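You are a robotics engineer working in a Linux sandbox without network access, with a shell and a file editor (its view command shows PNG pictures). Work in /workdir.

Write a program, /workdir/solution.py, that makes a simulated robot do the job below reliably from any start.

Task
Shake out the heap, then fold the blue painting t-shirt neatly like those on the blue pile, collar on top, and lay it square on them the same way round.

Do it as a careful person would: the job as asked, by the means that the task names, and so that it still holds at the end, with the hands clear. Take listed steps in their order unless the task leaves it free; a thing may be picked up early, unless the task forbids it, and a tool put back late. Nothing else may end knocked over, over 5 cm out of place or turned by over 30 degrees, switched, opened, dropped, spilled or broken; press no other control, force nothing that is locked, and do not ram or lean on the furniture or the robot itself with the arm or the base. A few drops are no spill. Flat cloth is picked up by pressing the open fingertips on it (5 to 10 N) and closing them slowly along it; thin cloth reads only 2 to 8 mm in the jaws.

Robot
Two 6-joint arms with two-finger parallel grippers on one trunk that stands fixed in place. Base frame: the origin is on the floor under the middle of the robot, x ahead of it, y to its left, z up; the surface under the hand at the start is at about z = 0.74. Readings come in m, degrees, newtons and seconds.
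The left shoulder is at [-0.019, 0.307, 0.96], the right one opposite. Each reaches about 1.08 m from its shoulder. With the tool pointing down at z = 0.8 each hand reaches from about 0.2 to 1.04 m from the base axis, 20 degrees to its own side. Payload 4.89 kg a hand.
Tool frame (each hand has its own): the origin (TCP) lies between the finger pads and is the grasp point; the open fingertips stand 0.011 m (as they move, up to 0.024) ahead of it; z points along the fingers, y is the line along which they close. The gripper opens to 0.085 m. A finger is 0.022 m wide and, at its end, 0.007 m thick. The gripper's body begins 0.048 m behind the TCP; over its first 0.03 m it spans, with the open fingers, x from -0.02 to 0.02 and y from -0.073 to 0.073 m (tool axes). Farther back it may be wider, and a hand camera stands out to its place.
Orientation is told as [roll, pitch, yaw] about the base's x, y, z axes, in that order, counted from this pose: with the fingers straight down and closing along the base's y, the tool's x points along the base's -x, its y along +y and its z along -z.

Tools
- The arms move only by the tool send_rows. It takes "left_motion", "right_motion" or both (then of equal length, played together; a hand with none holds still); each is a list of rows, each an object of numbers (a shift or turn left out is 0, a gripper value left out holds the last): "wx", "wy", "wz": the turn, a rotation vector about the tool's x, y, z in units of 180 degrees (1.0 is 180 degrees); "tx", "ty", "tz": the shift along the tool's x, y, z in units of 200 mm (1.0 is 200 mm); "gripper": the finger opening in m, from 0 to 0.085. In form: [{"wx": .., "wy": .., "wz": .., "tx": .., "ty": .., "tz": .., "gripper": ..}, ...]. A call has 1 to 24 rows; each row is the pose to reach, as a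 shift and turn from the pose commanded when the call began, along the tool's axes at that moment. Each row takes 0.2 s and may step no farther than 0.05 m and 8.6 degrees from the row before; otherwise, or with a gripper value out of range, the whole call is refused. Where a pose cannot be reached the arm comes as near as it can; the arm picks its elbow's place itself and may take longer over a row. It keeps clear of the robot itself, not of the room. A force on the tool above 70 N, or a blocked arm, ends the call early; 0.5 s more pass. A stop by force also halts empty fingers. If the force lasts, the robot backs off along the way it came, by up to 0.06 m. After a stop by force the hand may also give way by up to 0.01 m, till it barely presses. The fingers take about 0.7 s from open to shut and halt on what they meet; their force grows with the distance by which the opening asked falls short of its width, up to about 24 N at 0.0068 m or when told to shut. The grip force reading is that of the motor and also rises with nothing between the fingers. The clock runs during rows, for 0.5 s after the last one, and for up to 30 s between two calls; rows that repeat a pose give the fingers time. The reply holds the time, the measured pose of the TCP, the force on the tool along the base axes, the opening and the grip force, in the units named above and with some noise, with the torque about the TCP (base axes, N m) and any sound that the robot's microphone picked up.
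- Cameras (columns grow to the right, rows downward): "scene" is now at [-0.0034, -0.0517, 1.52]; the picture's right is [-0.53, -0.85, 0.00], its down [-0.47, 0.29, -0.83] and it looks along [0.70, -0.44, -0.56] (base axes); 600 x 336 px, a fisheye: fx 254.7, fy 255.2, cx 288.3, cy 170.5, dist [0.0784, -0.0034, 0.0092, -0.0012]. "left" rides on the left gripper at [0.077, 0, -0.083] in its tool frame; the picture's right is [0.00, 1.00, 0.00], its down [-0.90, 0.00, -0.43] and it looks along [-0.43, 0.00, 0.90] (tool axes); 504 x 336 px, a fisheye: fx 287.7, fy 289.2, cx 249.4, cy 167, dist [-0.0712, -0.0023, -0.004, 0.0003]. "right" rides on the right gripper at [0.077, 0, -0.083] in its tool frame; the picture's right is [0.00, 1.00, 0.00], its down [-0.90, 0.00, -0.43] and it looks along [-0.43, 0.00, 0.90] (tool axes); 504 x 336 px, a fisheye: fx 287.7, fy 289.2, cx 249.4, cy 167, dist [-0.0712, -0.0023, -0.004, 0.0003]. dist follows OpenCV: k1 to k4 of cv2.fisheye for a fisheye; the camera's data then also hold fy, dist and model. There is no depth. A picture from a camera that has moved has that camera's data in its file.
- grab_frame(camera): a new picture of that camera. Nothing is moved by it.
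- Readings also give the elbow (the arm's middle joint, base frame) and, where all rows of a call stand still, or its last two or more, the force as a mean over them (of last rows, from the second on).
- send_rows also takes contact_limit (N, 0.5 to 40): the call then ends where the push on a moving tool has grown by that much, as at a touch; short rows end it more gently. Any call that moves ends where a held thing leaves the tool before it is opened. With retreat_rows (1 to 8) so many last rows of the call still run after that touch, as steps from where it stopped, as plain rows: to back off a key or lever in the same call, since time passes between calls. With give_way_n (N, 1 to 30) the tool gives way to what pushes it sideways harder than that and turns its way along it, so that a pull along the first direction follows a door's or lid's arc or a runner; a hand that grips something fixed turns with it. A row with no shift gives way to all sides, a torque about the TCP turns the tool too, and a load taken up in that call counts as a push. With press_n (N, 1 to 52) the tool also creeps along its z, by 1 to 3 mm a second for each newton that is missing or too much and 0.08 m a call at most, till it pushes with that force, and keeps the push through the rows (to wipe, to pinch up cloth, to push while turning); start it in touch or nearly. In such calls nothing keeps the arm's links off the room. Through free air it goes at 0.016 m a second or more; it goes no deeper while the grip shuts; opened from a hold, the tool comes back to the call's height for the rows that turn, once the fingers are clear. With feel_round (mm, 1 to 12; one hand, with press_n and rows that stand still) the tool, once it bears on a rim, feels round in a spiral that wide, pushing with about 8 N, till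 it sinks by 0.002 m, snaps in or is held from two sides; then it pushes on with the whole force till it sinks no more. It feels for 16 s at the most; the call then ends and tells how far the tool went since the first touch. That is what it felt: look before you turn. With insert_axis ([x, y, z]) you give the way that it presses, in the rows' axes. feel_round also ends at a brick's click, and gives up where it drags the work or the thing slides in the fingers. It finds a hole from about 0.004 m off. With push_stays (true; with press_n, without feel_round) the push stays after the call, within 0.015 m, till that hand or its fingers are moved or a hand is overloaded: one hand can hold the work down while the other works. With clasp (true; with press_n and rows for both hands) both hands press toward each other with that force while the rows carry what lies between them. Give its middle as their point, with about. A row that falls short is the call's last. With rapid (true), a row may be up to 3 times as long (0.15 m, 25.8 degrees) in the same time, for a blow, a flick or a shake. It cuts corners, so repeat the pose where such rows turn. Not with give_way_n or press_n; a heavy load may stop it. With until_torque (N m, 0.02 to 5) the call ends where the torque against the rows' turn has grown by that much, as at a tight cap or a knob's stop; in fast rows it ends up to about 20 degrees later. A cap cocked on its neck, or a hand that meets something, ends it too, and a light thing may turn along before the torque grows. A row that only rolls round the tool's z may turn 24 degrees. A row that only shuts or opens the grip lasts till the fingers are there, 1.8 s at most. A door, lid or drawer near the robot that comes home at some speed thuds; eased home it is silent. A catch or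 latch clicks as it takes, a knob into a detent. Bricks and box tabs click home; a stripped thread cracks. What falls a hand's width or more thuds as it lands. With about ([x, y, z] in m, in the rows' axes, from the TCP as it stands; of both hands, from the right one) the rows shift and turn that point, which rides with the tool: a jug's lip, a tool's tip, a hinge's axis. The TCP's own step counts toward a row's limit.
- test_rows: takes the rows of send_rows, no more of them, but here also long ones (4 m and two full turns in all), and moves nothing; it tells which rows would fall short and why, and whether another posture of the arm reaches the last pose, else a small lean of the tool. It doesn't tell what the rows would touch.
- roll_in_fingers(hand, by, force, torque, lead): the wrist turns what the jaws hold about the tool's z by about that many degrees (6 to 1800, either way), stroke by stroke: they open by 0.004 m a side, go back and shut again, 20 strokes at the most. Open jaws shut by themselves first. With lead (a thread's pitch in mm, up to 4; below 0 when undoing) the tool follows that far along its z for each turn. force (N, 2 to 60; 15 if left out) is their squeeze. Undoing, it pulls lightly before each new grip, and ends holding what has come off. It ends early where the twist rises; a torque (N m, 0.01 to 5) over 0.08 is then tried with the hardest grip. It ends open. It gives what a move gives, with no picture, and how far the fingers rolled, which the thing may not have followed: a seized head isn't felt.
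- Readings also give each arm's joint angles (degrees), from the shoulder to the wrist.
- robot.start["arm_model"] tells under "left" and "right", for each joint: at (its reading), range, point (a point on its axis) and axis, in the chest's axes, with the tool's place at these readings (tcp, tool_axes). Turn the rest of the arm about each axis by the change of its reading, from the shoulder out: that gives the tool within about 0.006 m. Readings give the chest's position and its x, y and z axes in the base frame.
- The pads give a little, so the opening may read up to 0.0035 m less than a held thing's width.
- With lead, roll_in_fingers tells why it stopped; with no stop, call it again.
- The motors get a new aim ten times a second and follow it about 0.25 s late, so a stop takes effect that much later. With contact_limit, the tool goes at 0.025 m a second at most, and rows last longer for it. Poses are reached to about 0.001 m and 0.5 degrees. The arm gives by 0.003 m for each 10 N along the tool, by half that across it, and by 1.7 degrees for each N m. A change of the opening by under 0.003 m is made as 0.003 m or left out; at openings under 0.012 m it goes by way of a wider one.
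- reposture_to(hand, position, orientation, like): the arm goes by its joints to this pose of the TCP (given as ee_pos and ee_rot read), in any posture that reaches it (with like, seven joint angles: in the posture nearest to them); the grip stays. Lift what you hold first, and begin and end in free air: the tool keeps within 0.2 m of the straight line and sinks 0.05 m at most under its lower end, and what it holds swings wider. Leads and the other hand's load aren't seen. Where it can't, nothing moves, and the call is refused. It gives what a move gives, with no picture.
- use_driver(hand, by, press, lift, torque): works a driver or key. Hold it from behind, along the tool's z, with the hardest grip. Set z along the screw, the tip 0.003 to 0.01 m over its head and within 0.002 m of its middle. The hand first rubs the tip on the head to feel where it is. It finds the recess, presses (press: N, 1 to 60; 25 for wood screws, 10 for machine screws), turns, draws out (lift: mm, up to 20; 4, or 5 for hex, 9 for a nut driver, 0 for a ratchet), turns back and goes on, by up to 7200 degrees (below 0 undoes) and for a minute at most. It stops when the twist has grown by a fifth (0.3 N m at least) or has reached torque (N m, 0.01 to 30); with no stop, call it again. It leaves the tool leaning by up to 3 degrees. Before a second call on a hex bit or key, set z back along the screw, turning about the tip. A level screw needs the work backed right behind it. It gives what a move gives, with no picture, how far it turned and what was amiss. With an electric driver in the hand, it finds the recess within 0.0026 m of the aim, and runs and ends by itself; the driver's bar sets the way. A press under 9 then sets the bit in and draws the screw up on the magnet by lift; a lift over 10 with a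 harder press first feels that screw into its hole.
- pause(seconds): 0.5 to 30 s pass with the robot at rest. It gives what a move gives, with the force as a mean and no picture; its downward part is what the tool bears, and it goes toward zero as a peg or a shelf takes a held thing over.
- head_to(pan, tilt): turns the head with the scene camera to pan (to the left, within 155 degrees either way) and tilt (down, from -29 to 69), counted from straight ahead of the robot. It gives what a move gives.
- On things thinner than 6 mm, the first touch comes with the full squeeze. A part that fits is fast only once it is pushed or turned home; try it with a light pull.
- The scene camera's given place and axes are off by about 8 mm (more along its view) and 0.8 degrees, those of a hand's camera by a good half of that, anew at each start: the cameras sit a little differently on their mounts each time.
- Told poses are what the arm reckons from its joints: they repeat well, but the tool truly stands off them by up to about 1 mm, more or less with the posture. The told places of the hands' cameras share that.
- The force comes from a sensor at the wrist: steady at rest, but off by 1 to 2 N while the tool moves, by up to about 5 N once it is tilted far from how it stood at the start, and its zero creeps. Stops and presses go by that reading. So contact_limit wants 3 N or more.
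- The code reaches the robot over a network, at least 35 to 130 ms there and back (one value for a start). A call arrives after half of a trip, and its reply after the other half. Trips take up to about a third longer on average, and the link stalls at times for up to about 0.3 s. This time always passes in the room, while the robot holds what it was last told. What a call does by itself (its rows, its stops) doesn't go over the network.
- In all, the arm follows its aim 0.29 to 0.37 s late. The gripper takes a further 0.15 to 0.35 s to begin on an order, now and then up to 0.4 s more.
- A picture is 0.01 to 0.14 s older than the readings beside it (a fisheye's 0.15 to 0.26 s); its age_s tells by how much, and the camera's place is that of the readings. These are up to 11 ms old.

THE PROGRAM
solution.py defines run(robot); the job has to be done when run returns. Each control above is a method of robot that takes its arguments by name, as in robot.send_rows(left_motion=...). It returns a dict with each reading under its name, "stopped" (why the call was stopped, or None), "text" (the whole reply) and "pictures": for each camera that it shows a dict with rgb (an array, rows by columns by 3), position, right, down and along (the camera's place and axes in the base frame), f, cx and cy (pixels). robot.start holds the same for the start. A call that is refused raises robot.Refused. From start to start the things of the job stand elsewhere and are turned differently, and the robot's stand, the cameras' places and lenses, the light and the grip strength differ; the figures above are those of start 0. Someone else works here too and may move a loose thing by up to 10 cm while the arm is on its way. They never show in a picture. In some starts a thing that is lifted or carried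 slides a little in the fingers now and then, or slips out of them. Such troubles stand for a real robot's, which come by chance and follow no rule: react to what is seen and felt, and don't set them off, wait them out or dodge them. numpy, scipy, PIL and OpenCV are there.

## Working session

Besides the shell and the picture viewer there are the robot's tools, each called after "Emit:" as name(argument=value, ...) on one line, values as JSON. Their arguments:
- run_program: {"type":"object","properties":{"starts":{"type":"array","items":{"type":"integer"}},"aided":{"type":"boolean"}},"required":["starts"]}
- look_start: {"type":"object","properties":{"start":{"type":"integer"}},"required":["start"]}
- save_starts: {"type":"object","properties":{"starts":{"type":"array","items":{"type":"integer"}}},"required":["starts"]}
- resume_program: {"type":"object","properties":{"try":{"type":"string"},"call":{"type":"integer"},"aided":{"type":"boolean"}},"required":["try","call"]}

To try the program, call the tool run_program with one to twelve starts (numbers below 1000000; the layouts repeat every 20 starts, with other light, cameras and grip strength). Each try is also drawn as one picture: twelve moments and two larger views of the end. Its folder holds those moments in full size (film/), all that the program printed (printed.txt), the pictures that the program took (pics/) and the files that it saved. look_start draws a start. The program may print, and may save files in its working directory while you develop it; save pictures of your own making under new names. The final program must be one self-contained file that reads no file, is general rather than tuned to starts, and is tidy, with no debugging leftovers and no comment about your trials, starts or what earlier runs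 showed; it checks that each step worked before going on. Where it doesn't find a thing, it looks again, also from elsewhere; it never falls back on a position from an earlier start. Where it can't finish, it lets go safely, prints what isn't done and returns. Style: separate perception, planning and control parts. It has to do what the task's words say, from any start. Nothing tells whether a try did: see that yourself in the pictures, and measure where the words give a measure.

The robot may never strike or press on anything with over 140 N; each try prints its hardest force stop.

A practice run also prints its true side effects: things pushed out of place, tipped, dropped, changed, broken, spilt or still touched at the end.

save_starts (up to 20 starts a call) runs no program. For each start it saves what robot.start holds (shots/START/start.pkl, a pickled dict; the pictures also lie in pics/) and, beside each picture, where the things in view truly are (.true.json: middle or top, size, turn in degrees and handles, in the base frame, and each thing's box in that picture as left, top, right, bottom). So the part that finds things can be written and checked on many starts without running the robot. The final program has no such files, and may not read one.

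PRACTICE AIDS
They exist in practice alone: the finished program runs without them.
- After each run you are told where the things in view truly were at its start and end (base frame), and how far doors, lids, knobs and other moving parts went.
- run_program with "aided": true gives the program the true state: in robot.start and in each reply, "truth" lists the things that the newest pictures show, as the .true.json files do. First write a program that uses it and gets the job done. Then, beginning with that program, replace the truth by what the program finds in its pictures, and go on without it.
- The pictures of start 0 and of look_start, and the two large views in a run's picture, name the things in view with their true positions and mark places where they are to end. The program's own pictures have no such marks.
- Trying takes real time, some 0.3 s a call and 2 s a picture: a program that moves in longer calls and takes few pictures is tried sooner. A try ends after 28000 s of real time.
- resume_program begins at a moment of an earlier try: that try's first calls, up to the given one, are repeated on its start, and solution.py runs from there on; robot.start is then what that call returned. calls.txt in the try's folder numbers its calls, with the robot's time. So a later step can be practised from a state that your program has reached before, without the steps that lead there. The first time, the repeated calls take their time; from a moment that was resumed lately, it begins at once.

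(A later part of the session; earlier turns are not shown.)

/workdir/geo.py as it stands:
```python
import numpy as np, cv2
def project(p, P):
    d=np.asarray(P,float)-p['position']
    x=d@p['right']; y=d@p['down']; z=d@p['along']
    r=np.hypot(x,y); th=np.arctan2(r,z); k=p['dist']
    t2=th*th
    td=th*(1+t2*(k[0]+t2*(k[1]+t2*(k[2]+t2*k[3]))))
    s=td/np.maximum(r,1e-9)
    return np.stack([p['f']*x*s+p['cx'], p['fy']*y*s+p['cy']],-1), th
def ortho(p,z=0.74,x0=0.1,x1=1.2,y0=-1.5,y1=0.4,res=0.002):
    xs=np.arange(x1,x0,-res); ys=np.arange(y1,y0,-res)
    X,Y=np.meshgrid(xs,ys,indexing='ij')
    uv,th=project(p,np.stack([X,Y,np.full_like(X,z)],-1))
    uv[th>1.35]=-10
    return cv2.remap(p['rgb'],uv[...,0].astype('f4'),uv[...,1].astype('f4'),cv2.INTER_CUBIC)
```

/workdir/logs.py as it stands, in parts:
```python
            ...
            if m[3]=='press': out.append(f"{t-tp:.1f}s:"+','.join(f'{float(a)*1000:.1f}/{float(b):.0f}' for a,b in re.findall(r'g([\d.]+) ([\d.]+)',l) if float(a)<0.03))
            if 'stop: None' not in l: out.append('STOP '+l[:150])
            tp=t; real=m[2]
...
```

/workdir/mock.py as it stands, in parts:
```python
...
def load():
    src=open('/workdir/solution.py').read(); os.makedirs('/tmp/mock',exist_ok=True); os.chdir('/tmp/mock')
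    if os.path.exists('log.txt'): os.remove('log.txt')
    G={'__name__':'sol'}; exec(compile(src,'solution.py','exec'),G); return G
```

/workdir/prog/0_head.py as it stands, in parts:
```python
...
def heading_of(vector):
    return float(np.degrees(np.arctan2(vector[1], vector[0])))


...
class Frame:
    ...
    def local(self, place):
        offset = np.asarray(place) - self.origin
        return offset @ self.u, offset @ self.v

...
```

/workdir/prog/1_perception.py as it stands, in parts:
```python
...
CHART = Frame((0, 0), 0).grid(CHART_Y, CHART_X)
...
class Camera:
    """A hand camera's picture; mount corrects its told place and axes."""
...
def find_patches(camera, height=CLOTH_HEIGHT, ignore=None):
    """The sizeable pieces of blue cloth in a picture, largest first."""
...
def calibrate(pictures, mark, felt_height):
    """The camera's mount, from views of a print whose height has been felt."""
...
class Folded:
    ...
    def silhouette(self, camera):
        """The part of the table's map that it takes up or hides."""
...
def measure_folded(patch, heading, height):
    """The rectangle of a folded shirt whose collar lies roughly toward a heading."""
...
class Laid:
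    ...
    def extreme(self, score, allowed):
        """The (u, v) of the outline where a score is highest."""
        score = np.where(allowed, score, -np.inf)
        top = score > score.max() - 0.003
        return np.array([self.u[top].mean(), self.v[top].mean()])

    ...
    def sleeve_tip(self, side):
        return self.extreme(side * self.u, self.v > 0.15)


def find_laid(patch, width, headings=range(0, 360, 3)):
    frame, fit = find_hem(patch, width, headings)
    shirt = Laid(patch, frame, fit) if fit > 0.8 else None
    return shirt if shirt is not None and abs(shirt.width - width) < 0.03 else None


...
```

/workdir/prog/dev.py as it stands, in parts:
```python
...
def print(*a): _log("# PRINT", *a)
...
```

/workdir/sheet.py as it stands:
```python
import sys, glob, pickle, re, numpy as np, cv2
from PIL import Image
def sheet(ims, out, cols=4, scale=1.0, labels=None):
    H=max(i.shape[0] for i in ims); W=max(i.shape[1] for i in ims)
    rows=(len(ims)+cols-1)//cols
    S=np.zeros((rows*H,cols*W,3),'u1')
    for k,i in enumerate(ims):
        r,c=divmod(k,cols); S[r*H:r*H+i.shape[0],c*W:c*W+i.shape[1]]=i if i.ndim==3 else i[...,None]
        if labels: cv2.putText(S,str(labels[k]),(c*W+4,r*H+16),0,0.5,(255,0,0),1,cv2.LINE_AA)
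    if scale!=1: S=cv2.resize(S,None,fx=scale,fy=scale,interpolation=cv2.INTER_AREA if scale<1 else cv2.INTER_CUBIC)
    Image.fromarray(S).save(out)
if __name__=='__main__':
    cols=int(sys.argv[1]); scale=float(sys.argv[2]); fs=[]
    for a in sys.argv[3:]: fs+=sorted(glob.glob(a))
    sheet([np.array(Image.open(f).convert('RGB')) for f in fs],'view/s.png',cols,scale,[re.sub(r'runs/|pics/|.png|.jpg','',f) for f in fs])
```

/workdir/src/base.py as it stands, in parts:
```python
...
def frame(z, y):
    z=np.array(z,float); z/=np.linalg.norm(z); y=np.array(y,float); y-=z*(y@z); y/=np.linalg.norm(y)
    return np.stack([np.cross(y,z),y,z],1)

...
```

View /workdir/view/s1.png

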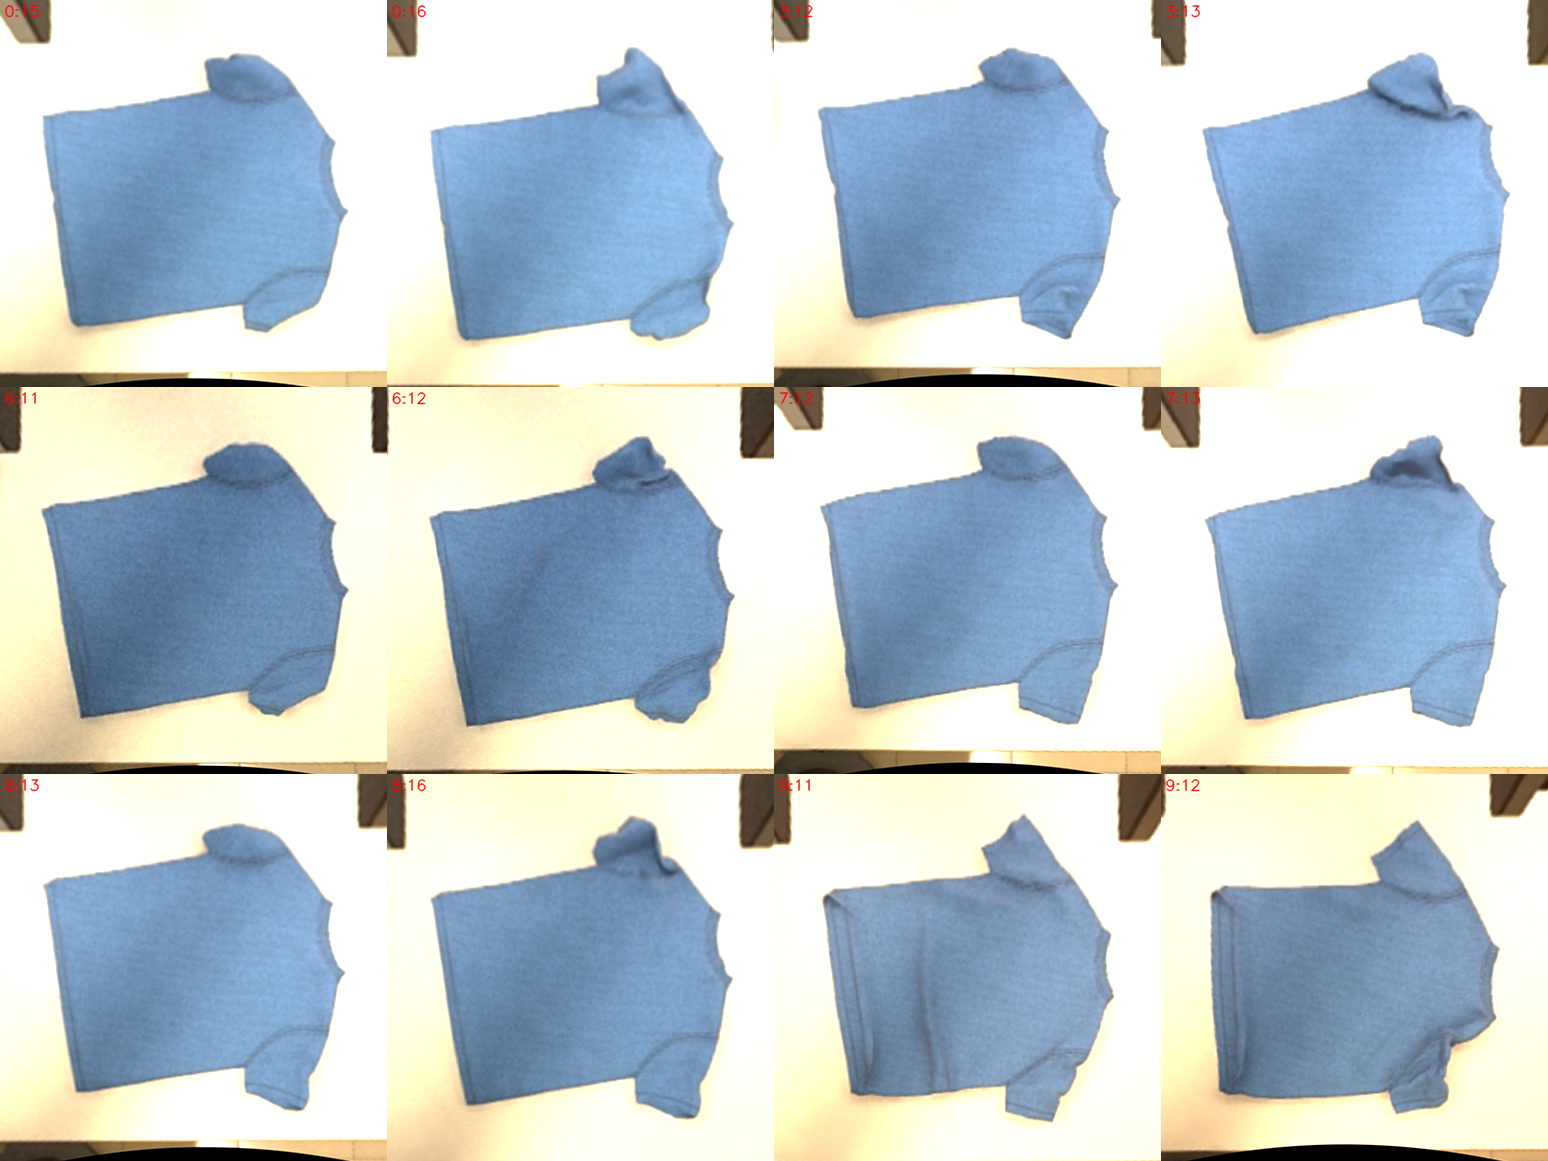

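View /workdir/view/s.png

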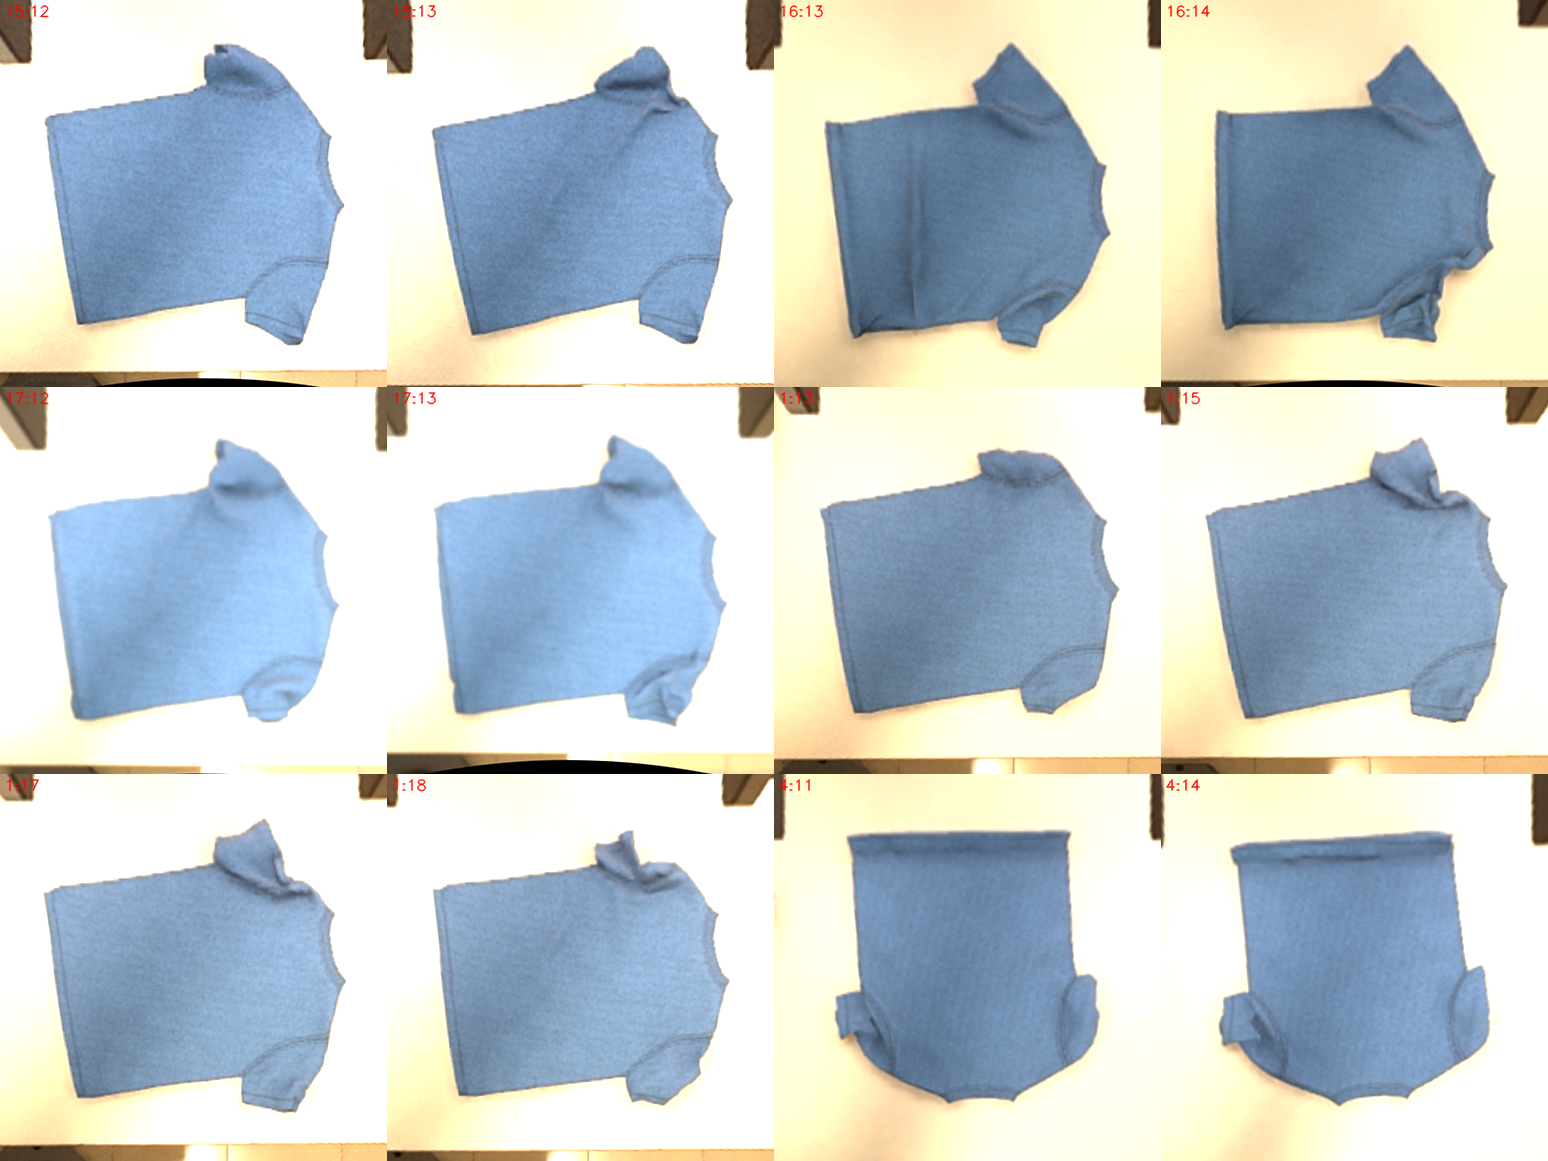

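```bash
cd /workdir && for k in 0 3 6 7 8 9 15 16 17; do echo "== $k"; grep -A3 'drape/press_along' runs/017_start$k/log.txt | grep '^\[' | cut -c1-250 | sed 's/stop: .* l: /l: /'; done; grep -h 'slide/press_along' runs/017_start*/log.txt | sed 's/.*go //; s/stop: None//' | cut -c1-200 | head -30
```

```text
== 0
[238.5s/2253] c129 drape/press_along/go 14 l: [0.4077, 0.0789, 0.7693] [3.0, -12.5, -96.6] F[-0.4, -7.7, 41.1] g0.002 23.7 r: [0.389, -0.0566, 0.783] [2.3, -11.9, 83.6] F[-0.6, 0.6, 0.0] g0.0025 23.7
[243.1s/2319] c131 drape/go 19 l: [0.8103, 0.0465, 0.8089] [1.2, -11.0, -96.1] F[-0.8, 0.0, 4.4] g0.002 24.2 r: [0.7975, -0.1001, 0.8298] [1.8, -11.8, 83.7] F[-0.3, 1.2, -0.1] g0.0025 23.7
== 3
[209.9s/1794] c107 drape/press_along/go 11 l: [0.4107, -0.1018, 0.7722] [-1.0, -12.5, -80.9] F[0.2, -5.0, 28.8] g0.0036 34.3 r: [0.431, -0.2407, 0.7762] [-1.3, -12.2, 99.1] F[1.3, -0.9, 0.7] g0.0025 34.8
[214.9s/1907] c109 drape/go 16 l: [0.7879, -0.0264, 0.8093] [-1.3, -11.1, -80.3] F[0.8, 5.6, 17.8] g0.0036 35.0 r: [0.8091, -0.1777, 0.8131] [-1.3, -11.7, 99.6] F[1.1, 0.5, 0.9] g0.0025 34.8
== 6
[202.6s/1771] c105 drape/press_along/go 11 l: [0.48, -0.0726, 0.7715] [0.5, -13.0, -86.7] F[-1.9, -5.0, 29.8] g0.0027 41.2 r: [0.4874, -0.2135, 0.7809] [-0.2, -11.9, 93.7] F[0.5, -0.4, 0.1] g0.0024 41.0
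[206.7s/1881] c107 drape/go 16 l: [0.8708, -0.0378, 0.8053] [-0.6, -11.2, -86.4] F[2.7, 1.0, 17.2] g0.0027 40.1 r: [0.8784, -0.1891, 0.8138] [-0.2, -12.3, 93.7] F[0.3, 0.5, 0.1] g0.0024 41.0
== 7
[203.6s/1979] c107 drape/press_along/go 14 l: [0.3942, -0.0046, 0.7696] [0.5, -12.7, -87.1] F[-0.7, -5.3, 31.8] g0.0016 43.9 r: [0.3993, -0.1448, 0.7772] [0.2, -12.2, 92.7] F[0.3, -0.5, 0.6] g0.002 43.3
[207.5s/2060] c109 drape/go 16 l: [0.7914, 0.0256, 0.8078] [-0.3, -11.4, -87.0] F[-1.6, 2.5, 12.8] g0.0016 43.8 r: [0.7983, -0.1233, 0.817] [-0.1, -11.9, 93.2] F[0.1, 0.0, 0.1] g0.002 43.1
== 8
[228.2s/2004] c118 drape/press_along/go 12 l: [0.4617, -0.079, 0.7699] [-3.2, -12.2, -70.4] F[-1.4, -5.1, 24.3] g0.0033 23.6 r: [0.5071, -0.2141, 0.7783] [-3.1, -11.7, 110.0] F[-0.1, -0.5, -0.1] g0.0029 24.0
[232.2s/2079] c120 drape/go 16 l: [0.8372, 0.0686, 0.8095] [-3.3, -10.8, -69.2] F[-2.0, -1.6, 8.1] g0.0033 24.4 r: [0.887, -0.077, 0.8185] [-3.3, -11.7, 110.4] F[0.0, 0.5, -0.4] g0.0029 23.9
== 9
[192.3s/1658] c94 drape/press_along/go 11 l: [0.3466, -0.0571, 0.7675] [-1.3, -12.8, -79.3] F[-1.8, -6.0, 35.9] g0.0016 42.5 r: [0.3698, -0.1967, 0.7894] [-1.7, -12.1, 100.7] F[-0.1, -0.9, 0.5] g0.0016 42.8
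[196.3s/1716] c96 drape/go 16 l: [0.738, 0.0313, 0.8086] [-2.0, -10.9, -78.8] F[-3.0, 0.8, 8.0] g0.0016 42.5 r: [0.7669, -0.1178, 0.8225] [-1.8, -11.7, 101.1] F[1.1, -0.9, -0.3] g0.0016 42.4
== 15
[192.7s/1810] c102 drape/press_along/go 12 l: [0.343, -0.0808, 0.769] [-2.3, -12.6, -74.5] F[0.1, -6.8, 32.0] g0.0016 34.5 r: [0.3777, -0.2171, 0.7853] [-2.2, -11.8, 106.1] F[0.4, -0.9, -0.1] g0.0024 34.8
[196.7s/1906] c104 drape/go 16 l: [0.7237, 0.0415, 0.8061] [-2.8, -10.8, -73.8] F[-1.1, 5.2, 19.2] g0.0016 34.5 r: [0.7615, -0.1083, 0.8189] [-2.7, -12.1, 106.1] F[0.5, -0.1, -0.2] g0.0024 34.8
== 16
[196.3s/1803] c104 drape/press_along/go 14 l: [0.4725, 0.0631, 0.7686] [1.6, -12.5, -90.2] F[-1.0, -6.4, 31.7] g0.0027 25.7 r: [0.4728, -0.0741, 0.7777] [0.8, -12.0, 89.8] F[-0.7, -0.3, -0.4] g0.0019 26.5
[200.4s/1893] c106 drape/go 16 l: [0.8707, 0.0712, 0.8088] [0.5, -11.7, -89.9] F[0.
== 17
[195.9s/1860] c102 drape/press_along/go 17 l: [0.3998, 0.0826, 0.7685] [5.8, -11.5, -110.6] F[-0.2, -6.2, 32.2] g0.0015 19.7 r: [0.3497, -0.059, 0.7859] [5.1, -10.8, 69.3] F[0.9, -1.0, 0.1] g0.0024 19.7
[200.2s/1965] c104 drape/go 16 l: [0.7908, 0.002, 0.8086] [4.5, -10.5, -110.7] F[0.
21  l: [0.6577, -0.33, 0.7687] [0.0, -14.6, -82.1] F[0.4, 0.2, 3.1] g0.0125 0.0 r: [0.4582, -0.679, 0.7663] [0.2, -0.1, -81.9] F[1.7, -0.7, 5.0] g0.0125 0.2
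5  l: [0.6594, -0.3302, 0.7685] [0.4, -14.5, -81.9] F[0.4, 0.9, 2.4] g0.012 0.0 r: [0.4562, -0.6776, 0.7664] [0.4, 0.3, -82.2] F[0.8, 0.8, 4.1] g0.0115 0.0
24  l: [0.6988, -0.3081, 0.7715] [8.9, 17.4, -165.8] F[0.0, 0.4, 2.6] g0.012 0.4 r: [0.4273, -0.4821, 0.7684] [-0.4, 0.2, 13.1] F[0.7, -1.2, 6.1] g0.0115 0.1
2  l: [0.7088, -0.3224, 0.7722] [9.4, 22.2, -176.4] F[0.8, 1.3, 2.9] g0.012 0.0 r: [0.4119, -0.4412, 0.7684] [0.3, 0.1, 1.9] F[1.0, -0.6, 4.9] g0.0115 0.1
21  l: [0.6535, -0.3321, 0.7685] [-0.1, -13.7, -82.1] F[-0.2, 1.1, 4.5] g0.0123 0.0 r: [0.4617, -0.6771, 0.7663] [0.0, -0.3, -82.3] F[0.6, -1.6, 4.7] g0.0123 0.1
6  l: [0.6521, -0.3346, 0.7681] [0.0, -14.2, -82.0] F[0.8, -1.5, 9.6] g0.0116 0.1 r: [0.4629, -0.6785, 0.7664] [-0.2, -0.2, -82.1] F[0.0, -1.8, 5.2] g0.012 0.0
5  l: [0.4067, -0.3717, 0.7668] [-0.2, -0.3, -81.8] F[0.8, -1.3, 4.4] g0.0116 0.1 r: [0.6839, -0.6464, 0.7669] [0.0, -0.1, -82.4] F[-0.4, -0.8, 4.5] g0.0123 0.1
5  l: [0.4056, -0.3722, 0.7666] [0.1, -0.2, -82.4] F[0.2, -1.4, 5.1] g0.0116 0.0 r: [0.6854, -0.6464, 0.7676] [0.2, -0.3, -82.3] F[-0.4, -1.1, 4.3] g0.0116 0.0
5  l: [0.4048, -0.3734, 0.7668] [0.2, 0.1, -82.1] F[0.1, -1.7, 4.6] g0.0116 0.1 r: [0.6852, -0.646, 0.7686] [-0.1, -0.4, -82.3] F[-0.3, -0.4, 4.4] g0.0116 0.6
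24  l: [0.5065, -0.3828, 0.7654] [1.1, -1.8, -113.3] F[1.7, 1.3, 6.3] g0.012 0.0 r: [0.6267, -0.6709, 0.7665] [-0.2, 0.1, 66.5] F[-1.8, 0.0, 4.7] g0.0125 0.2
6  l: [0.4213, -0.4604, 0.7677] [-0.3, -11.0, -81.8] F[0.5, 0.2, 0.8] g0.012 0.1 r: [0.681, -0.6466, 0.7667] [0.1, 0.0, 98.1] F[-1.5, -1.5, 4.9] g0.0125 0.1
21  l: [0.6544, -0.3297, 0.7675] [-0.1, -14.2, -81.7] F[-1.4, -0.7, 3.6] g0.0124 0.3 r: [0.4602, -0.6772, 0.7664] [0.2, -0.2, -82.3] F[1.8, 0.5, 4.9] g0.012 0.1
24  l: [0.7041, -0.3134, 0.7701] [9.0, 19.6, -171.0] F[1.0, 0.5, 3.0] g0.012 0.2 r: [0.4198, -0.4622, 0.7689] [-0.1, -0.1, 7.6] F[1.5, -1.4, 5.4] g0.012 0.1
1  l: [0.7089, -0.3221, 0.7704] [9.2, 21.6, -176.0] F[0.9, 0.8, 2.6] g0.012 0.6 r: [0.4123, -0.4422, 0.7689] [-0.2, -0.1, 1.9] F[-0.2, -1.6, 6.6] g0.012 0.0
24  l: [0.4519, -0.3855, 0.7666] [0.4, 0.2, -92.6] F[1.9, 0.7, 5.8] g0.01 0.1 r: [0.6648, -0.659, 0.7666] [0.0, -0.2, 87.6] F[-1.5, -0.2, 6.1] g0.0119 0.1
2  l: [0.4168, -0.4165, 0.7668] [-0.2, -0.1, -82.0] F[1.7, 1.1, 4.7] g0.01 0.0 r: [0.6792, -0.6469, 0.7666] [0.0, 0.0, 98.1] F[-1.1, -0.9, 5.1] g0.0119 0.1
23  l: [0.7079, -0.3215, 0.7747] [8.8, 22.2, -176.3] F[1.2, -0.6, 1.7] g0.0119 0.1 r: [0.4119, -0.4422, 0.7687] [0.3, -0.2, 1.8] F[-0.2, -0.9, 4.9] g0.0116 0.0
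21  l: [0.6522, -0.3319, 0.7672] [0.1, -13.7, -82.1] F[-0.5, 1.2, 3.4] g0.0121 0.2 r: [0.4632, -0.6773, 0.7664] [0.0, -0.3, -81.9] F[1.3, -0.6, 6.9] g0.0116 0.0
24  l: [0.6972, -0.3019, 0.7698] [7.5, 15.3, -166.2] F[-0.4, 0.6, 4.8] g0.0128 0.0 r: [0.4265, -0.4849, 0.7687] [-0.3, 0.3, 13.0] F[0.2, -1.5, 4.9] g0.0121 0.0
2  l: [0.7086, -0.3177, 0.7712] [8.8, 20.6, -176.5] F[0.6, 0.7, 1.3] g0.0128 0.1 r: [0.4121, -0.4456, 0.7683] [0.1, -0.4, 1.8] F[0.1, -0.8, 6.8] g0.0121 0.1
21  l: [0.6552, -0.3317, 0.7673] [-0.2, -14.1, -82.3] F[-0.2, 0.0, 3.5] g0.0115 0.1 r: [0.4603, -0.6777, 0.7662] [0.1, 0.3, -82.1] F[2.0, -0.8, 4.9] g0.0119 0.1
24  l: [0.6986, -0.3005, 0.7698] [8.5, 15.3, -163.3] F[-0.9, -0.6, 4.4] g0.0119 0.2 r: [0.4343, -0.489, 0.7685] [0.0, -0.4, 15.7] F[1.7, -1.6, 5.3] g0.0115 0.0
3  l: [0.7082, -0.3222, 0.7704] [9.1, 21.5, -176.0] F[0.4, 0.0, 1.7] g0.0119 0.1 r: [0.4126, -0.4429, 0.7686] [-0.3, 0.1, 1.9] F[1.9, -1.1, 5.1] g0.0115 0.0
24  l: [0.4628, -0.369, 0.7667] [-0.3, -0.2, -98.1] F[1.4, 0.8, 4.4] g0.0116 0.0 r: [0.657, -0.6643, 0.7667] [0.2, -0.1, 81.8] F[-1.6, -0.7, 4.4] g0.0116 0.1
3  l: [0.412, -0.4164, 0.7667] [0.2, -0.3, -81.8] F[1.5, 0.7, 3.7] g0.0116 0.1 r: [0.6841, -0.6466, 0.7667] [-0.1, 0.2, 98.2] F[-1.7, -0.3, 4.8] g0.0116 0.3
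21  l: [0.6532, -0.3323, 0.7688] [-0.1, -13.4, -82.3] F[-0.7, 0.7, 3.2] g0.0122 0.1 r: [0.4615, -0.6777, 0.7666] [0.5, -0.7, -82.2] F[2.4, 0.2, 4.6] g0.0119 0.0
24  l: [0.6964, -0.3085, 0.772] [8.3, 16.8, -166.2] F[-0.3, 0.4, 2.7] g0.0116 0.1 r: [0.4261, -0.4834, 0.7681] [-0.6, 0.1, 12.6] F[1.2, -1.6, 5.0] g0.0119 0.1
2  l: [0.7088, -0.3215, 0.7725] [9.5, 22.0, -176.0] F[-0.6, 0.7, 2.3] g0.0116 0.0 r: [0.4115, -0.4425, 0.7682] [0.0, -0.2, 2.1] F[1.1, -1.3, 4.6] g0.0119 0.0
22  l: [0.6535, -0.3329, 0.7684] [0.0, -13.7, -82.3] F[-1.8, 1.5, 4.4] g0.0116 0.5 r: [0.4612, -0.6771, 0.7666] [0.2, -0.2, -82.2] F[1.5, -0.3, 5.9] g0.012 0.0
24  l: [0.7057, -0.3112, 0.7719] [8.9, 18.6, -171.4] F[-1.1, 0.9, 1.6] g0.0124 0.0 r: [0.4211, -0.4634, 0.7705] [-0.1, -0.6, 7.6] F[0.8, -1.5, 5.2] g0.012 0.0
```

```bash
cd /workdir && sed -n '/# sleeve 1/,/snap 14/p' runs/017_start13/log.txt | cut -c1-230; python - <<'E'
import pickle,glob,cv2,numpy as np
from sheet import sheet
ims=[];L=[]
for k in (0,3,6,7,8,9,15,16,17):
    for f in sorted(glob.glob(f'runs/017_start{k}/snap_*.pkl')):
        P=pickle.load(open(f,'rb'))['pictures']
        if 'scene' in P: ims.append(cv2.resize(P['scene']['rgb'][150:336,110:296],(300,300),interpolation=cv2.INTER_CUBIC)); L.append(f'{k}:{f[-6:-4]}')
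sheet(ims,'view/s.png',6,1,L)
E
```

```text
# sleeve 1 [0.2006 0.3067]
[138.8s/1305] c71 spread_sleeves/carry/pinch/touch_down/move 7 stop: None r: [0.7498, -0.6645, 0.8446] [-0.3, -0.3, -147.9] F[-0.6, -0.7, -0.2] g0.0296 0.0
[140.2s/1311] c72 spread_sleeves/carry/pinch/touch_down/go 3 stop: None r: [0.75, -0.6662, 0.7669] [0.3, 0.1, -147.9] F[-0.7, -0.3, 3.5] g0.0296 0.7
[142.2s/1339] c73 spread_sleeves/carry/pinch 3 stop: None r: [0.7498, -0.6657, 0.7669] [0.3, 0.3, -147.9] F[-0.6, -0.2, 5.1] g0.0016 44.6
[145.8s/1379] c74 spread_sleeves/carry/go 14 stop: None r: [0.7293, -0.6689, 0.7755] [19.3, 35.5, -141.8] F[-0.9, -0.7, -0.9] g0.0 36.1
# PRINT Trying again: the cloth is not in the fingers
[147.4s/1394] c75 put_down/release 1 stop: None l: [0.4195, 0.34, 1.0948] [0.1, -0.1, 0.0] F[-0.1, -0.3, -0.4] g0.0304 0.1 r: [0.7293, -0.6685, 0.7764] [19.3, 35.4, -141.8] F[-1.1, -0.8, -0.8] g0.0299 0.0
[148.6s/1403] c76 put_down/release/draw_back/move/go 2 stop: None l: [0.4193, 0.3399, 1.1446] [0.1, -0.1, 0.0] F[0.2, -0.2, -0.3] g0.0304 0.0 r: [0.6974, -0.6724, 0.814] [19.3, 35.5, -141.8] F[-0.9, -0.5, -1.6] g0.0299 0.1
   truth [[0.3900 -0.3640 0.7660] [0.6900 -0.3150 0.7540] [0.7650 -0.6360 0.7600] [0.3740 -0.6530 0.7550]] neck [0.6020 -0.7510 0.7420] open 0.9000 top 0.7900 c [0.5670 -0.5540 0.7460]
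[151.5s/1427] c77 spread_sleeves/flat_shirt/shirt/camera/picture 10 stop: None l: [0.4205, 0.3399, 1.094] [0.2, 0.0, 0.0] F[0.4, -0.3, -0.1] g0.0853 0.1 r: [0.4565, -0.5244, 1.2244] [-0.1, -0.1, -0.1] F[0.2, -0.4, -0.8] g0.0853 0.
   snap 13 c78
   truth [[0.4090 -0.6080 0.7430] [0.4300 -0.5980 0.8420] [0.4480 -0.6130 1.1450] [0.4910 -0.5060 0.8180]] neck [0.4550 -0.4850 1.0710] open 0.1300 top 1.2160 c [0.4670 -0.5630 0.9600]
[153.2s/1440] c79 spread_sleeves/flat_shirt/shirt/camera/picture 4 stop: None l: [0.4201, 0.3399, 1.0942] [-0.2, 0.3, 0.0] F[0.3, 0.4, -0.1] g0.0853 0.0 r: [0.483, -0.6927, 1.2833] [0.1, 0.2, -0.1] F[0.0, 0.0, -0.9] g0.0853 0.1
   snap 14 c80
```

View /workdir/view/s.png

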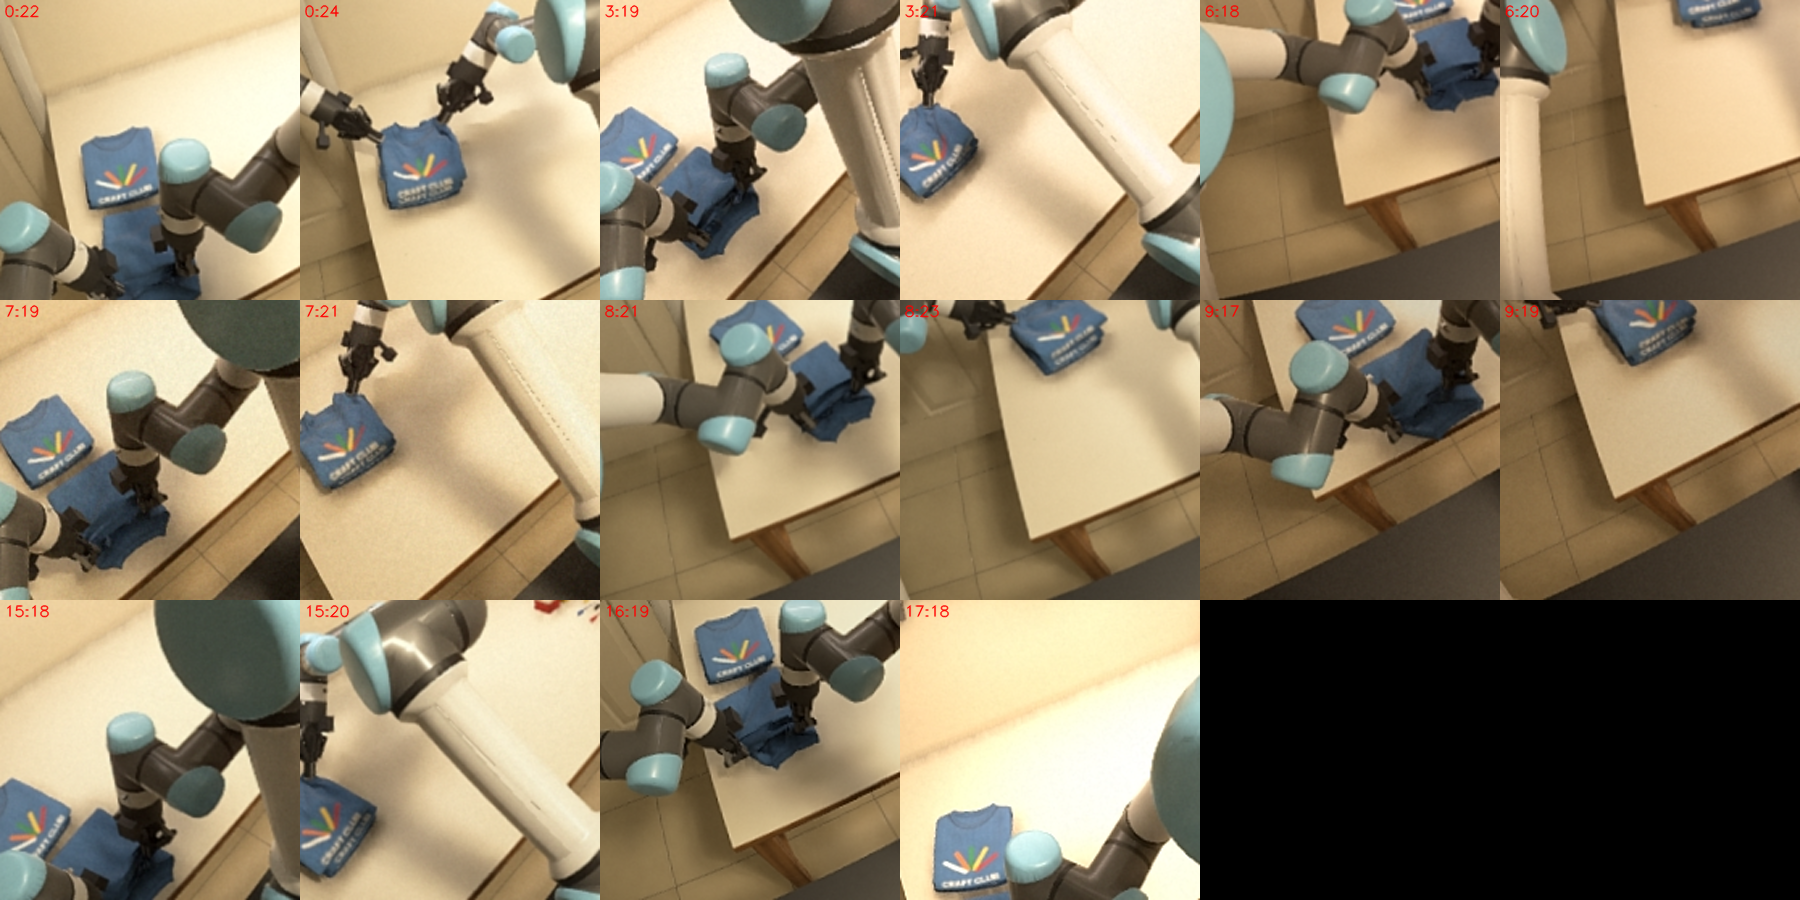

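```bash
cd /workdir && python - <<'E'
import pickle,glob
for k in (0,3,6,7,8,9,15):
    f=sorted(glob.glob(f'runs/017_start{k}/snap_*.pkl'))[-1]
    r=pickle.load(open(f,'rb')); T=r['truth']; T=T['things'] if isinstance(T,dict) else T
    for t in T:
        if 'painting' in t['name'] or (k==0 and 'folded' in t['name']): print(k,{a:v for a,v in t.items() if a not in('name','box','boxes')})
E
python ov.py 4 0.0015 0.58 0.745 017 3:10,11,12 7:11 15:11 8:12 1:12 6:10 9:9,10 13:11,12
```

```text
0 {'centre': [0.697, -0.02, 0.797], 'corners': [[0.597, -0.104, 0.784], [0.808, -0.111, 0.797], [0.812, 0.056, 0.787], [0.605, 0.071, 0.795]], 'top_z': 0.831, 'own_corners': [[0.803, 0.016, 0.802], [0.811, -0.057, 0.796], [0.696, -0.095, 0.801], [0.683, 0.072, 0.798]], 'lies_open': 0.27, 'neck': [0.797, -0.035, 0.796]}
0 {'centre': [0.705, -0.018, 0.771], 'size': [0.189, 0.229, 0.021], 'yaw': -97.0, 'tilt': 0, 'foot_top_z': [0.761, 0.782]}
0 {'centre': [0.715, -0.022, 0.75], 'size': [0.189, 0.229, 0.021], 'yaw': -99.0, 'tilt': 0, 'foot_top_z': [0.738, 0.762]}
3 {'centre': [0.708, -0.115, 0.796], 'corners': [[0.603, -0.034, 0.796], [0.635, -0.214, 0.804], [0.82, -0.185, 0.784], [0.793, -0.013, 0.789]], 'top_z': 0.834, 'own_corners': [[0.804, -0.064, 0.805], [0.814, -0.13, 0.799], [0.73, -0.186, 0.794], [0.71, -0.096, 0.794]], 'lies_open': 0.27, 'neck': [0.812, -0.094, 0.8]}
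6 {'centre': [0.779, -0.113, 0.795], 'corners': [[0.685, -0.025, 0.8], [0.691, -0.21, 0.787], [0.882, -0.201, 0.788], [0.872, -0.021, 0.768]], 'top_z': 0.821, 'own_corners': [[0.876, -0.07, 0.797], [0.886, -0.147, 0.793], [0.776, -0.176, 0.801], [0.772, -0.06, 0.79]], 'lies_open': 0.25, 'neck': [0.868, -0.121, 0.787]}
7 {'centre': [0.69, -0.053, 0.795], 'corners': [[0.588, 0.034, 0.795], [0.601, -0.15, 0.788], [0.803, -0.14, 0.794], [0.787, 0.047, 0.778]], 'top_z': 0.822, 'own_corners': [[0.794, -0.002, 0.799], [0.797, -0.097, 0.794], [0.691, -0.141, 0.788], [0.712, -0.043, 0.791]], 'lies_open': 0.27, 'neck': [0.791, -0.051, 0.788]}
8 {'centre': [0.775, -0.047, 0.796], 'corners': [[0.661, 0.007, 0.793], [0.722, -0.172, 0.796], [0.912, -0.1, 0.767], [0.859, 0.066, 0.782]], 'top_z': 0.826, 'own_corners': [[0.879, -0.001, 0.792], [0.898, -0.056, 0.794], [0.783, -0.09, 0.796], [0.772, -0.045, 0.794]], 'lies_open': 0.29, 'neck': [0.858, 0.0, 0.793]}
9 {'centre': [0.638, -0.066, 0.802], 'corners': [[0.542, 0.004, 0.799], [0.578, -0.177, 0.796], [0.779, -0.123, 0.785], [0.741, 0.048, 0.781]], 'top_z': 0.839, 'own_corners': [[0.709, -0.012, 0.785], [0.747, -0.084, 0.785], [0.62, -0.069, 0.813], [0.626, -0.054, 0.818]], 'lies_open': 0.27, 'neck': [0.746, -0.069, 0.785]}
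15 {'centre': [0.646, -0.062, 0.796], 'corners': [[0.525, -0.003, 0.789], [0.576, -0.173, 0.791], [0.77, -0.12, 0.797], [0.72, 0.058, 0.767]], 'top_z': 0.824, 'own_corners': [[0.732, -0.004, 0.79], [0.762, -0.069, 0.79], [0.693, -0.128, 0.79], [0.654, -0.084, 0.804]], 'lies_open': 0.27, 'neck': [0.741, -0.026, 0.792]}
```

View /workdir/view/s.png

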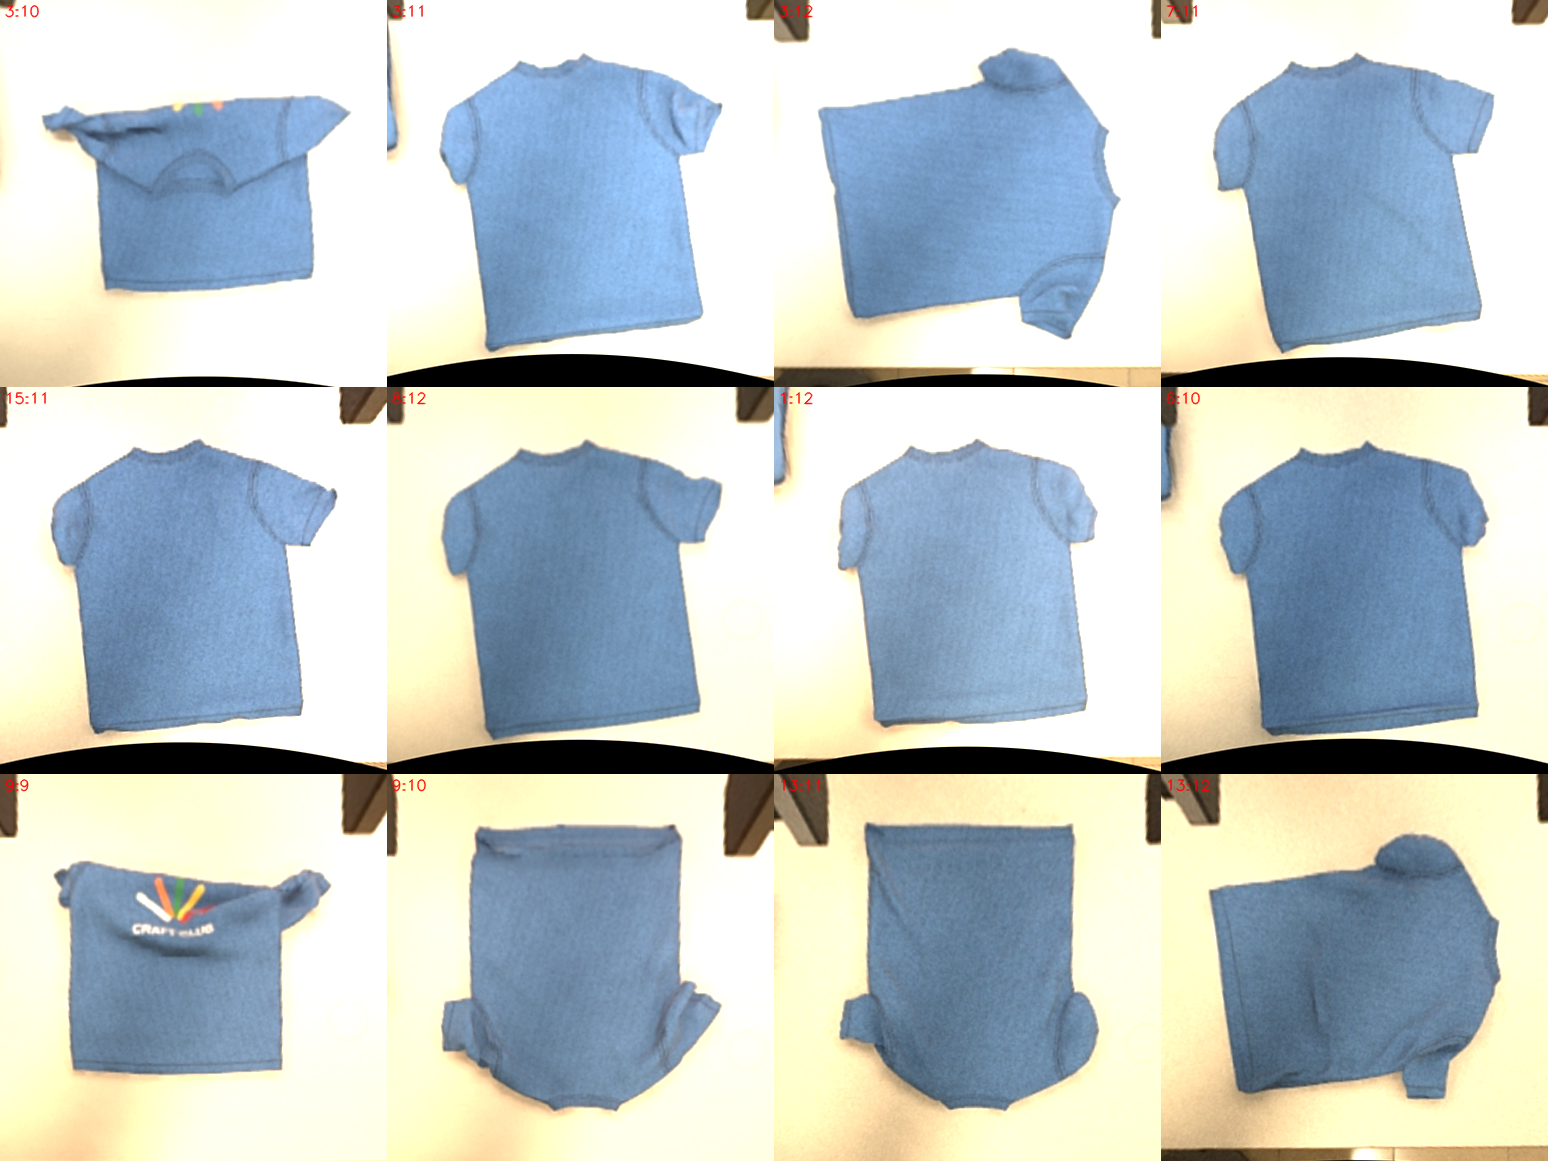

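```bash
cd /workdir && cat > pv.py <<'E'
"""load the program and replay its calibration for a run"""
import pickle,glob,numpy as np,os,re
src=''.join(open(f).read() for f in sorted(glob.glob('/workdir/prog/[0-4]_*.py')))
G={'note':lambda *a:None}; exec(compile(src,'sol','exec'),G); globals().update({k:v for k,v in G.items() if not k.startswith('__')})
def snap(run,k,n):
    fs=sorted(glob.glob(f'/workdir/runs/{run}_start{k}/snap_*.pkl')); return pickle.load(open(fs[n-1 if n>0 else n],'rb'))
def pic(run,k,n): return snap(run,k,n)['pictures']['right']
_m={}
def setup(run,k,h=0.041):
    if (run,k) not in _m:
        P=max(find_patches(Camera(pic(run,k,1)),0.03),key=lambda p:p.printed.sum()); mark=CHART[P.printed].mean(0)
        mount=calibrate([pic(run,k,n) for n in range(2,7)],mark,h)
        for n in (7,8):
            p=min(find_patches(Camera(pic(run,k,n),mount),h),key=lambda p:np.linalg.norm(p.centre-P.centre))
            if p.whole: break
        _m[run,k]=mount,measure_folded(p,heading_of(p.centre-CHART[p.printed].mean(0)),h),p.camera
    return _m[run,k]
def patch(run,k,n,h=0.004):
    mount,pile,_=setup(run,k); c=Camera(pic(run,k,n),mount); return find_patches(c,h,pile.silhouette(c))[0]
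def truth(run,k,n,name='painting'):
    T=snap(run,k,n)['truth']; T=T['things'] if isinstance(T,dict) else T
    return [t for t in T if name in t['name']]
E
python - <<'E'
from pv import *
np.set_printoptions(precision=0,suppress=True,linewidth=200)
us=np.array([0.07,0.09,0.11,0.13,0.15,0.17,0.19,0.21,0.23])
for k,n in ((7,12),(3,12),(15,12),(8,13),(9,11),(16,13),(0,16),(1,15),(6,11),(17,12),(4,12)):
    s=find_laid(patch('017',k,n),0.315)
    h=[s.extreme(s.v,abs(s.u-c)<0.035) for c in (-0.055,0.055)]; nk=np.mean(h,0)
    print(k,n,'horns',h[0]*1000,h[1]*1000, 'U true',[np.array(s.frame.local(c[:2]))*1000-nk*1000 for c in truth('017',k,n)[0]['own_corners'][2:]])
    for side in (-1,1): print('     ',side,(nk[1]-np.interp(nk[0]+side*us,s.edges.us,s.edges.far))*1000,'tip',(s.sleeve_tip(side)-nk)*1000)
E
```

```text
7 12 horns [-46. 424.] [ 57. 425.] U true [array([ 163., -133.]), array([-243.,  -88.])]
      -1 [13. 20. 26. 34. 40. 52. 63. 75. 85.] tip [-246. -106.]
      1 [ 9. 17. 27. 35. 45. 57. 87. nan nan] tip [ 202. -139.]
3 12 horns [-44. 427.] [ 61. 425.] U true [array([ 163., -145.]), array([-230., -112.])]
      -1 [11. 16. 25. 33. 39. 48. 62. 77. 96.] tip [-246. -112.]
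      1 [ 10.  18.  29.  40.  51.  62. 101.  nan  nan] tip [ 198. -125.]
15 12 horns [-51. 427.] [ 45. 427.] U true [array([ 198., -139.]), array([-239., -105.])]
      -1 [11. 20. 28. 36. 43. 55. 66. 78. 90.] tip [-245. -108.]
      1 [  6.  15.  24.  34.  46.  57.  76. 101.  nan] tip [ 220. -131.]
8 13 horns [-45. 428.] [ 59. 425.] U true [array([ 154., -150.]), array([-242.,  -87.])]
      -1 [10. 18. 24. 32. 39. 51. 65. 76. 80.] tip [-244. -101.]
      1 [ 12.  20.  32.  42.  52.  66. 105.  nan  nan] tip [ 195. -137.]
9 11 horns [-37. 419.] [ 47. 425.] U true [array([ 218., -108.]), array([-212., -126.])]
      -1 [ 17.  25.  34.  46.  69.  74.  94. 104.  nan] tip [-226. -118.]
      1 [11. 19. 29. 39. 53. 67. 77. 85. 99.] tip [ 235. -106.]
16 13 horns [-50. 399.] [ 40. 406.] U true [array([ 225., -108.]), array([-191., -156.])]
      -1 [ 18.  29.  41.  57.  77. 106. 124.  nan  nan] tip [-202. -137.]
      1 [ 9. 16. 24. 35. 41. 55. 68. 82. 96.] tip [ 244. -109.]
0 16 horns [-43. 433.] [ 54. 431.] U true [array([ 217., -112.]), array([-182., -103.])]
      -1 [ 9. 17. 29. 45. 55. 51. 63. nan nan] tip [-203. -115.]
      1 [ 8. 18. 26. 36. 50. 61. 69. 80. 96.] tip [ 235. -111.]
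1 15 horns [-33. 431.] [ 64. 423.] U true [array([172., -86.]), array([-224.,  -95.])]
      -1 [ 4. 10. 18. 26. 32. 42. 55. 74. 87.] tip [-236. -105.]
      1 [11. 25. 65. 64. 66. 70. nan nan nan] tip [188. -87.]
6 11 horns [-42. 427.] [ 59. 427.] U true [array([ 146., -126.]), array([-172., -111.])]
      -1 [ 10.  16.  24.  32.  37.  47.  59. 122.  nan] tip [-213. -138.]
      1 [10. 19. 27. 38. 48. 62. 88. nan nan] tip [ 196. -128.]
17 12 horns [-45. 423.] [ 60. 420.] U true [array([ 200., -143.]), array([-211., -121.])]
      -1 [  7.  15.  25.  31.  41.  53.  75. 100.  nan] tip [-213. -122.]
      1 [  9.  19.  32.  43.  54.  64.  82. 115.  nan] tip [ 220. -139.]
4 12 horns [-40. 389.] [ 54. 393.] U true [array([ 158., -133.]), array([-199., -140.])]
      -1 [ 13.  24.  34.  47.  63.  89. 109.  nan  nan] tip [-206. -146.]
      1 [ 9. 18. 26. 37. 45. 57. 95. nan nan] tip [ 192. -113.]
```

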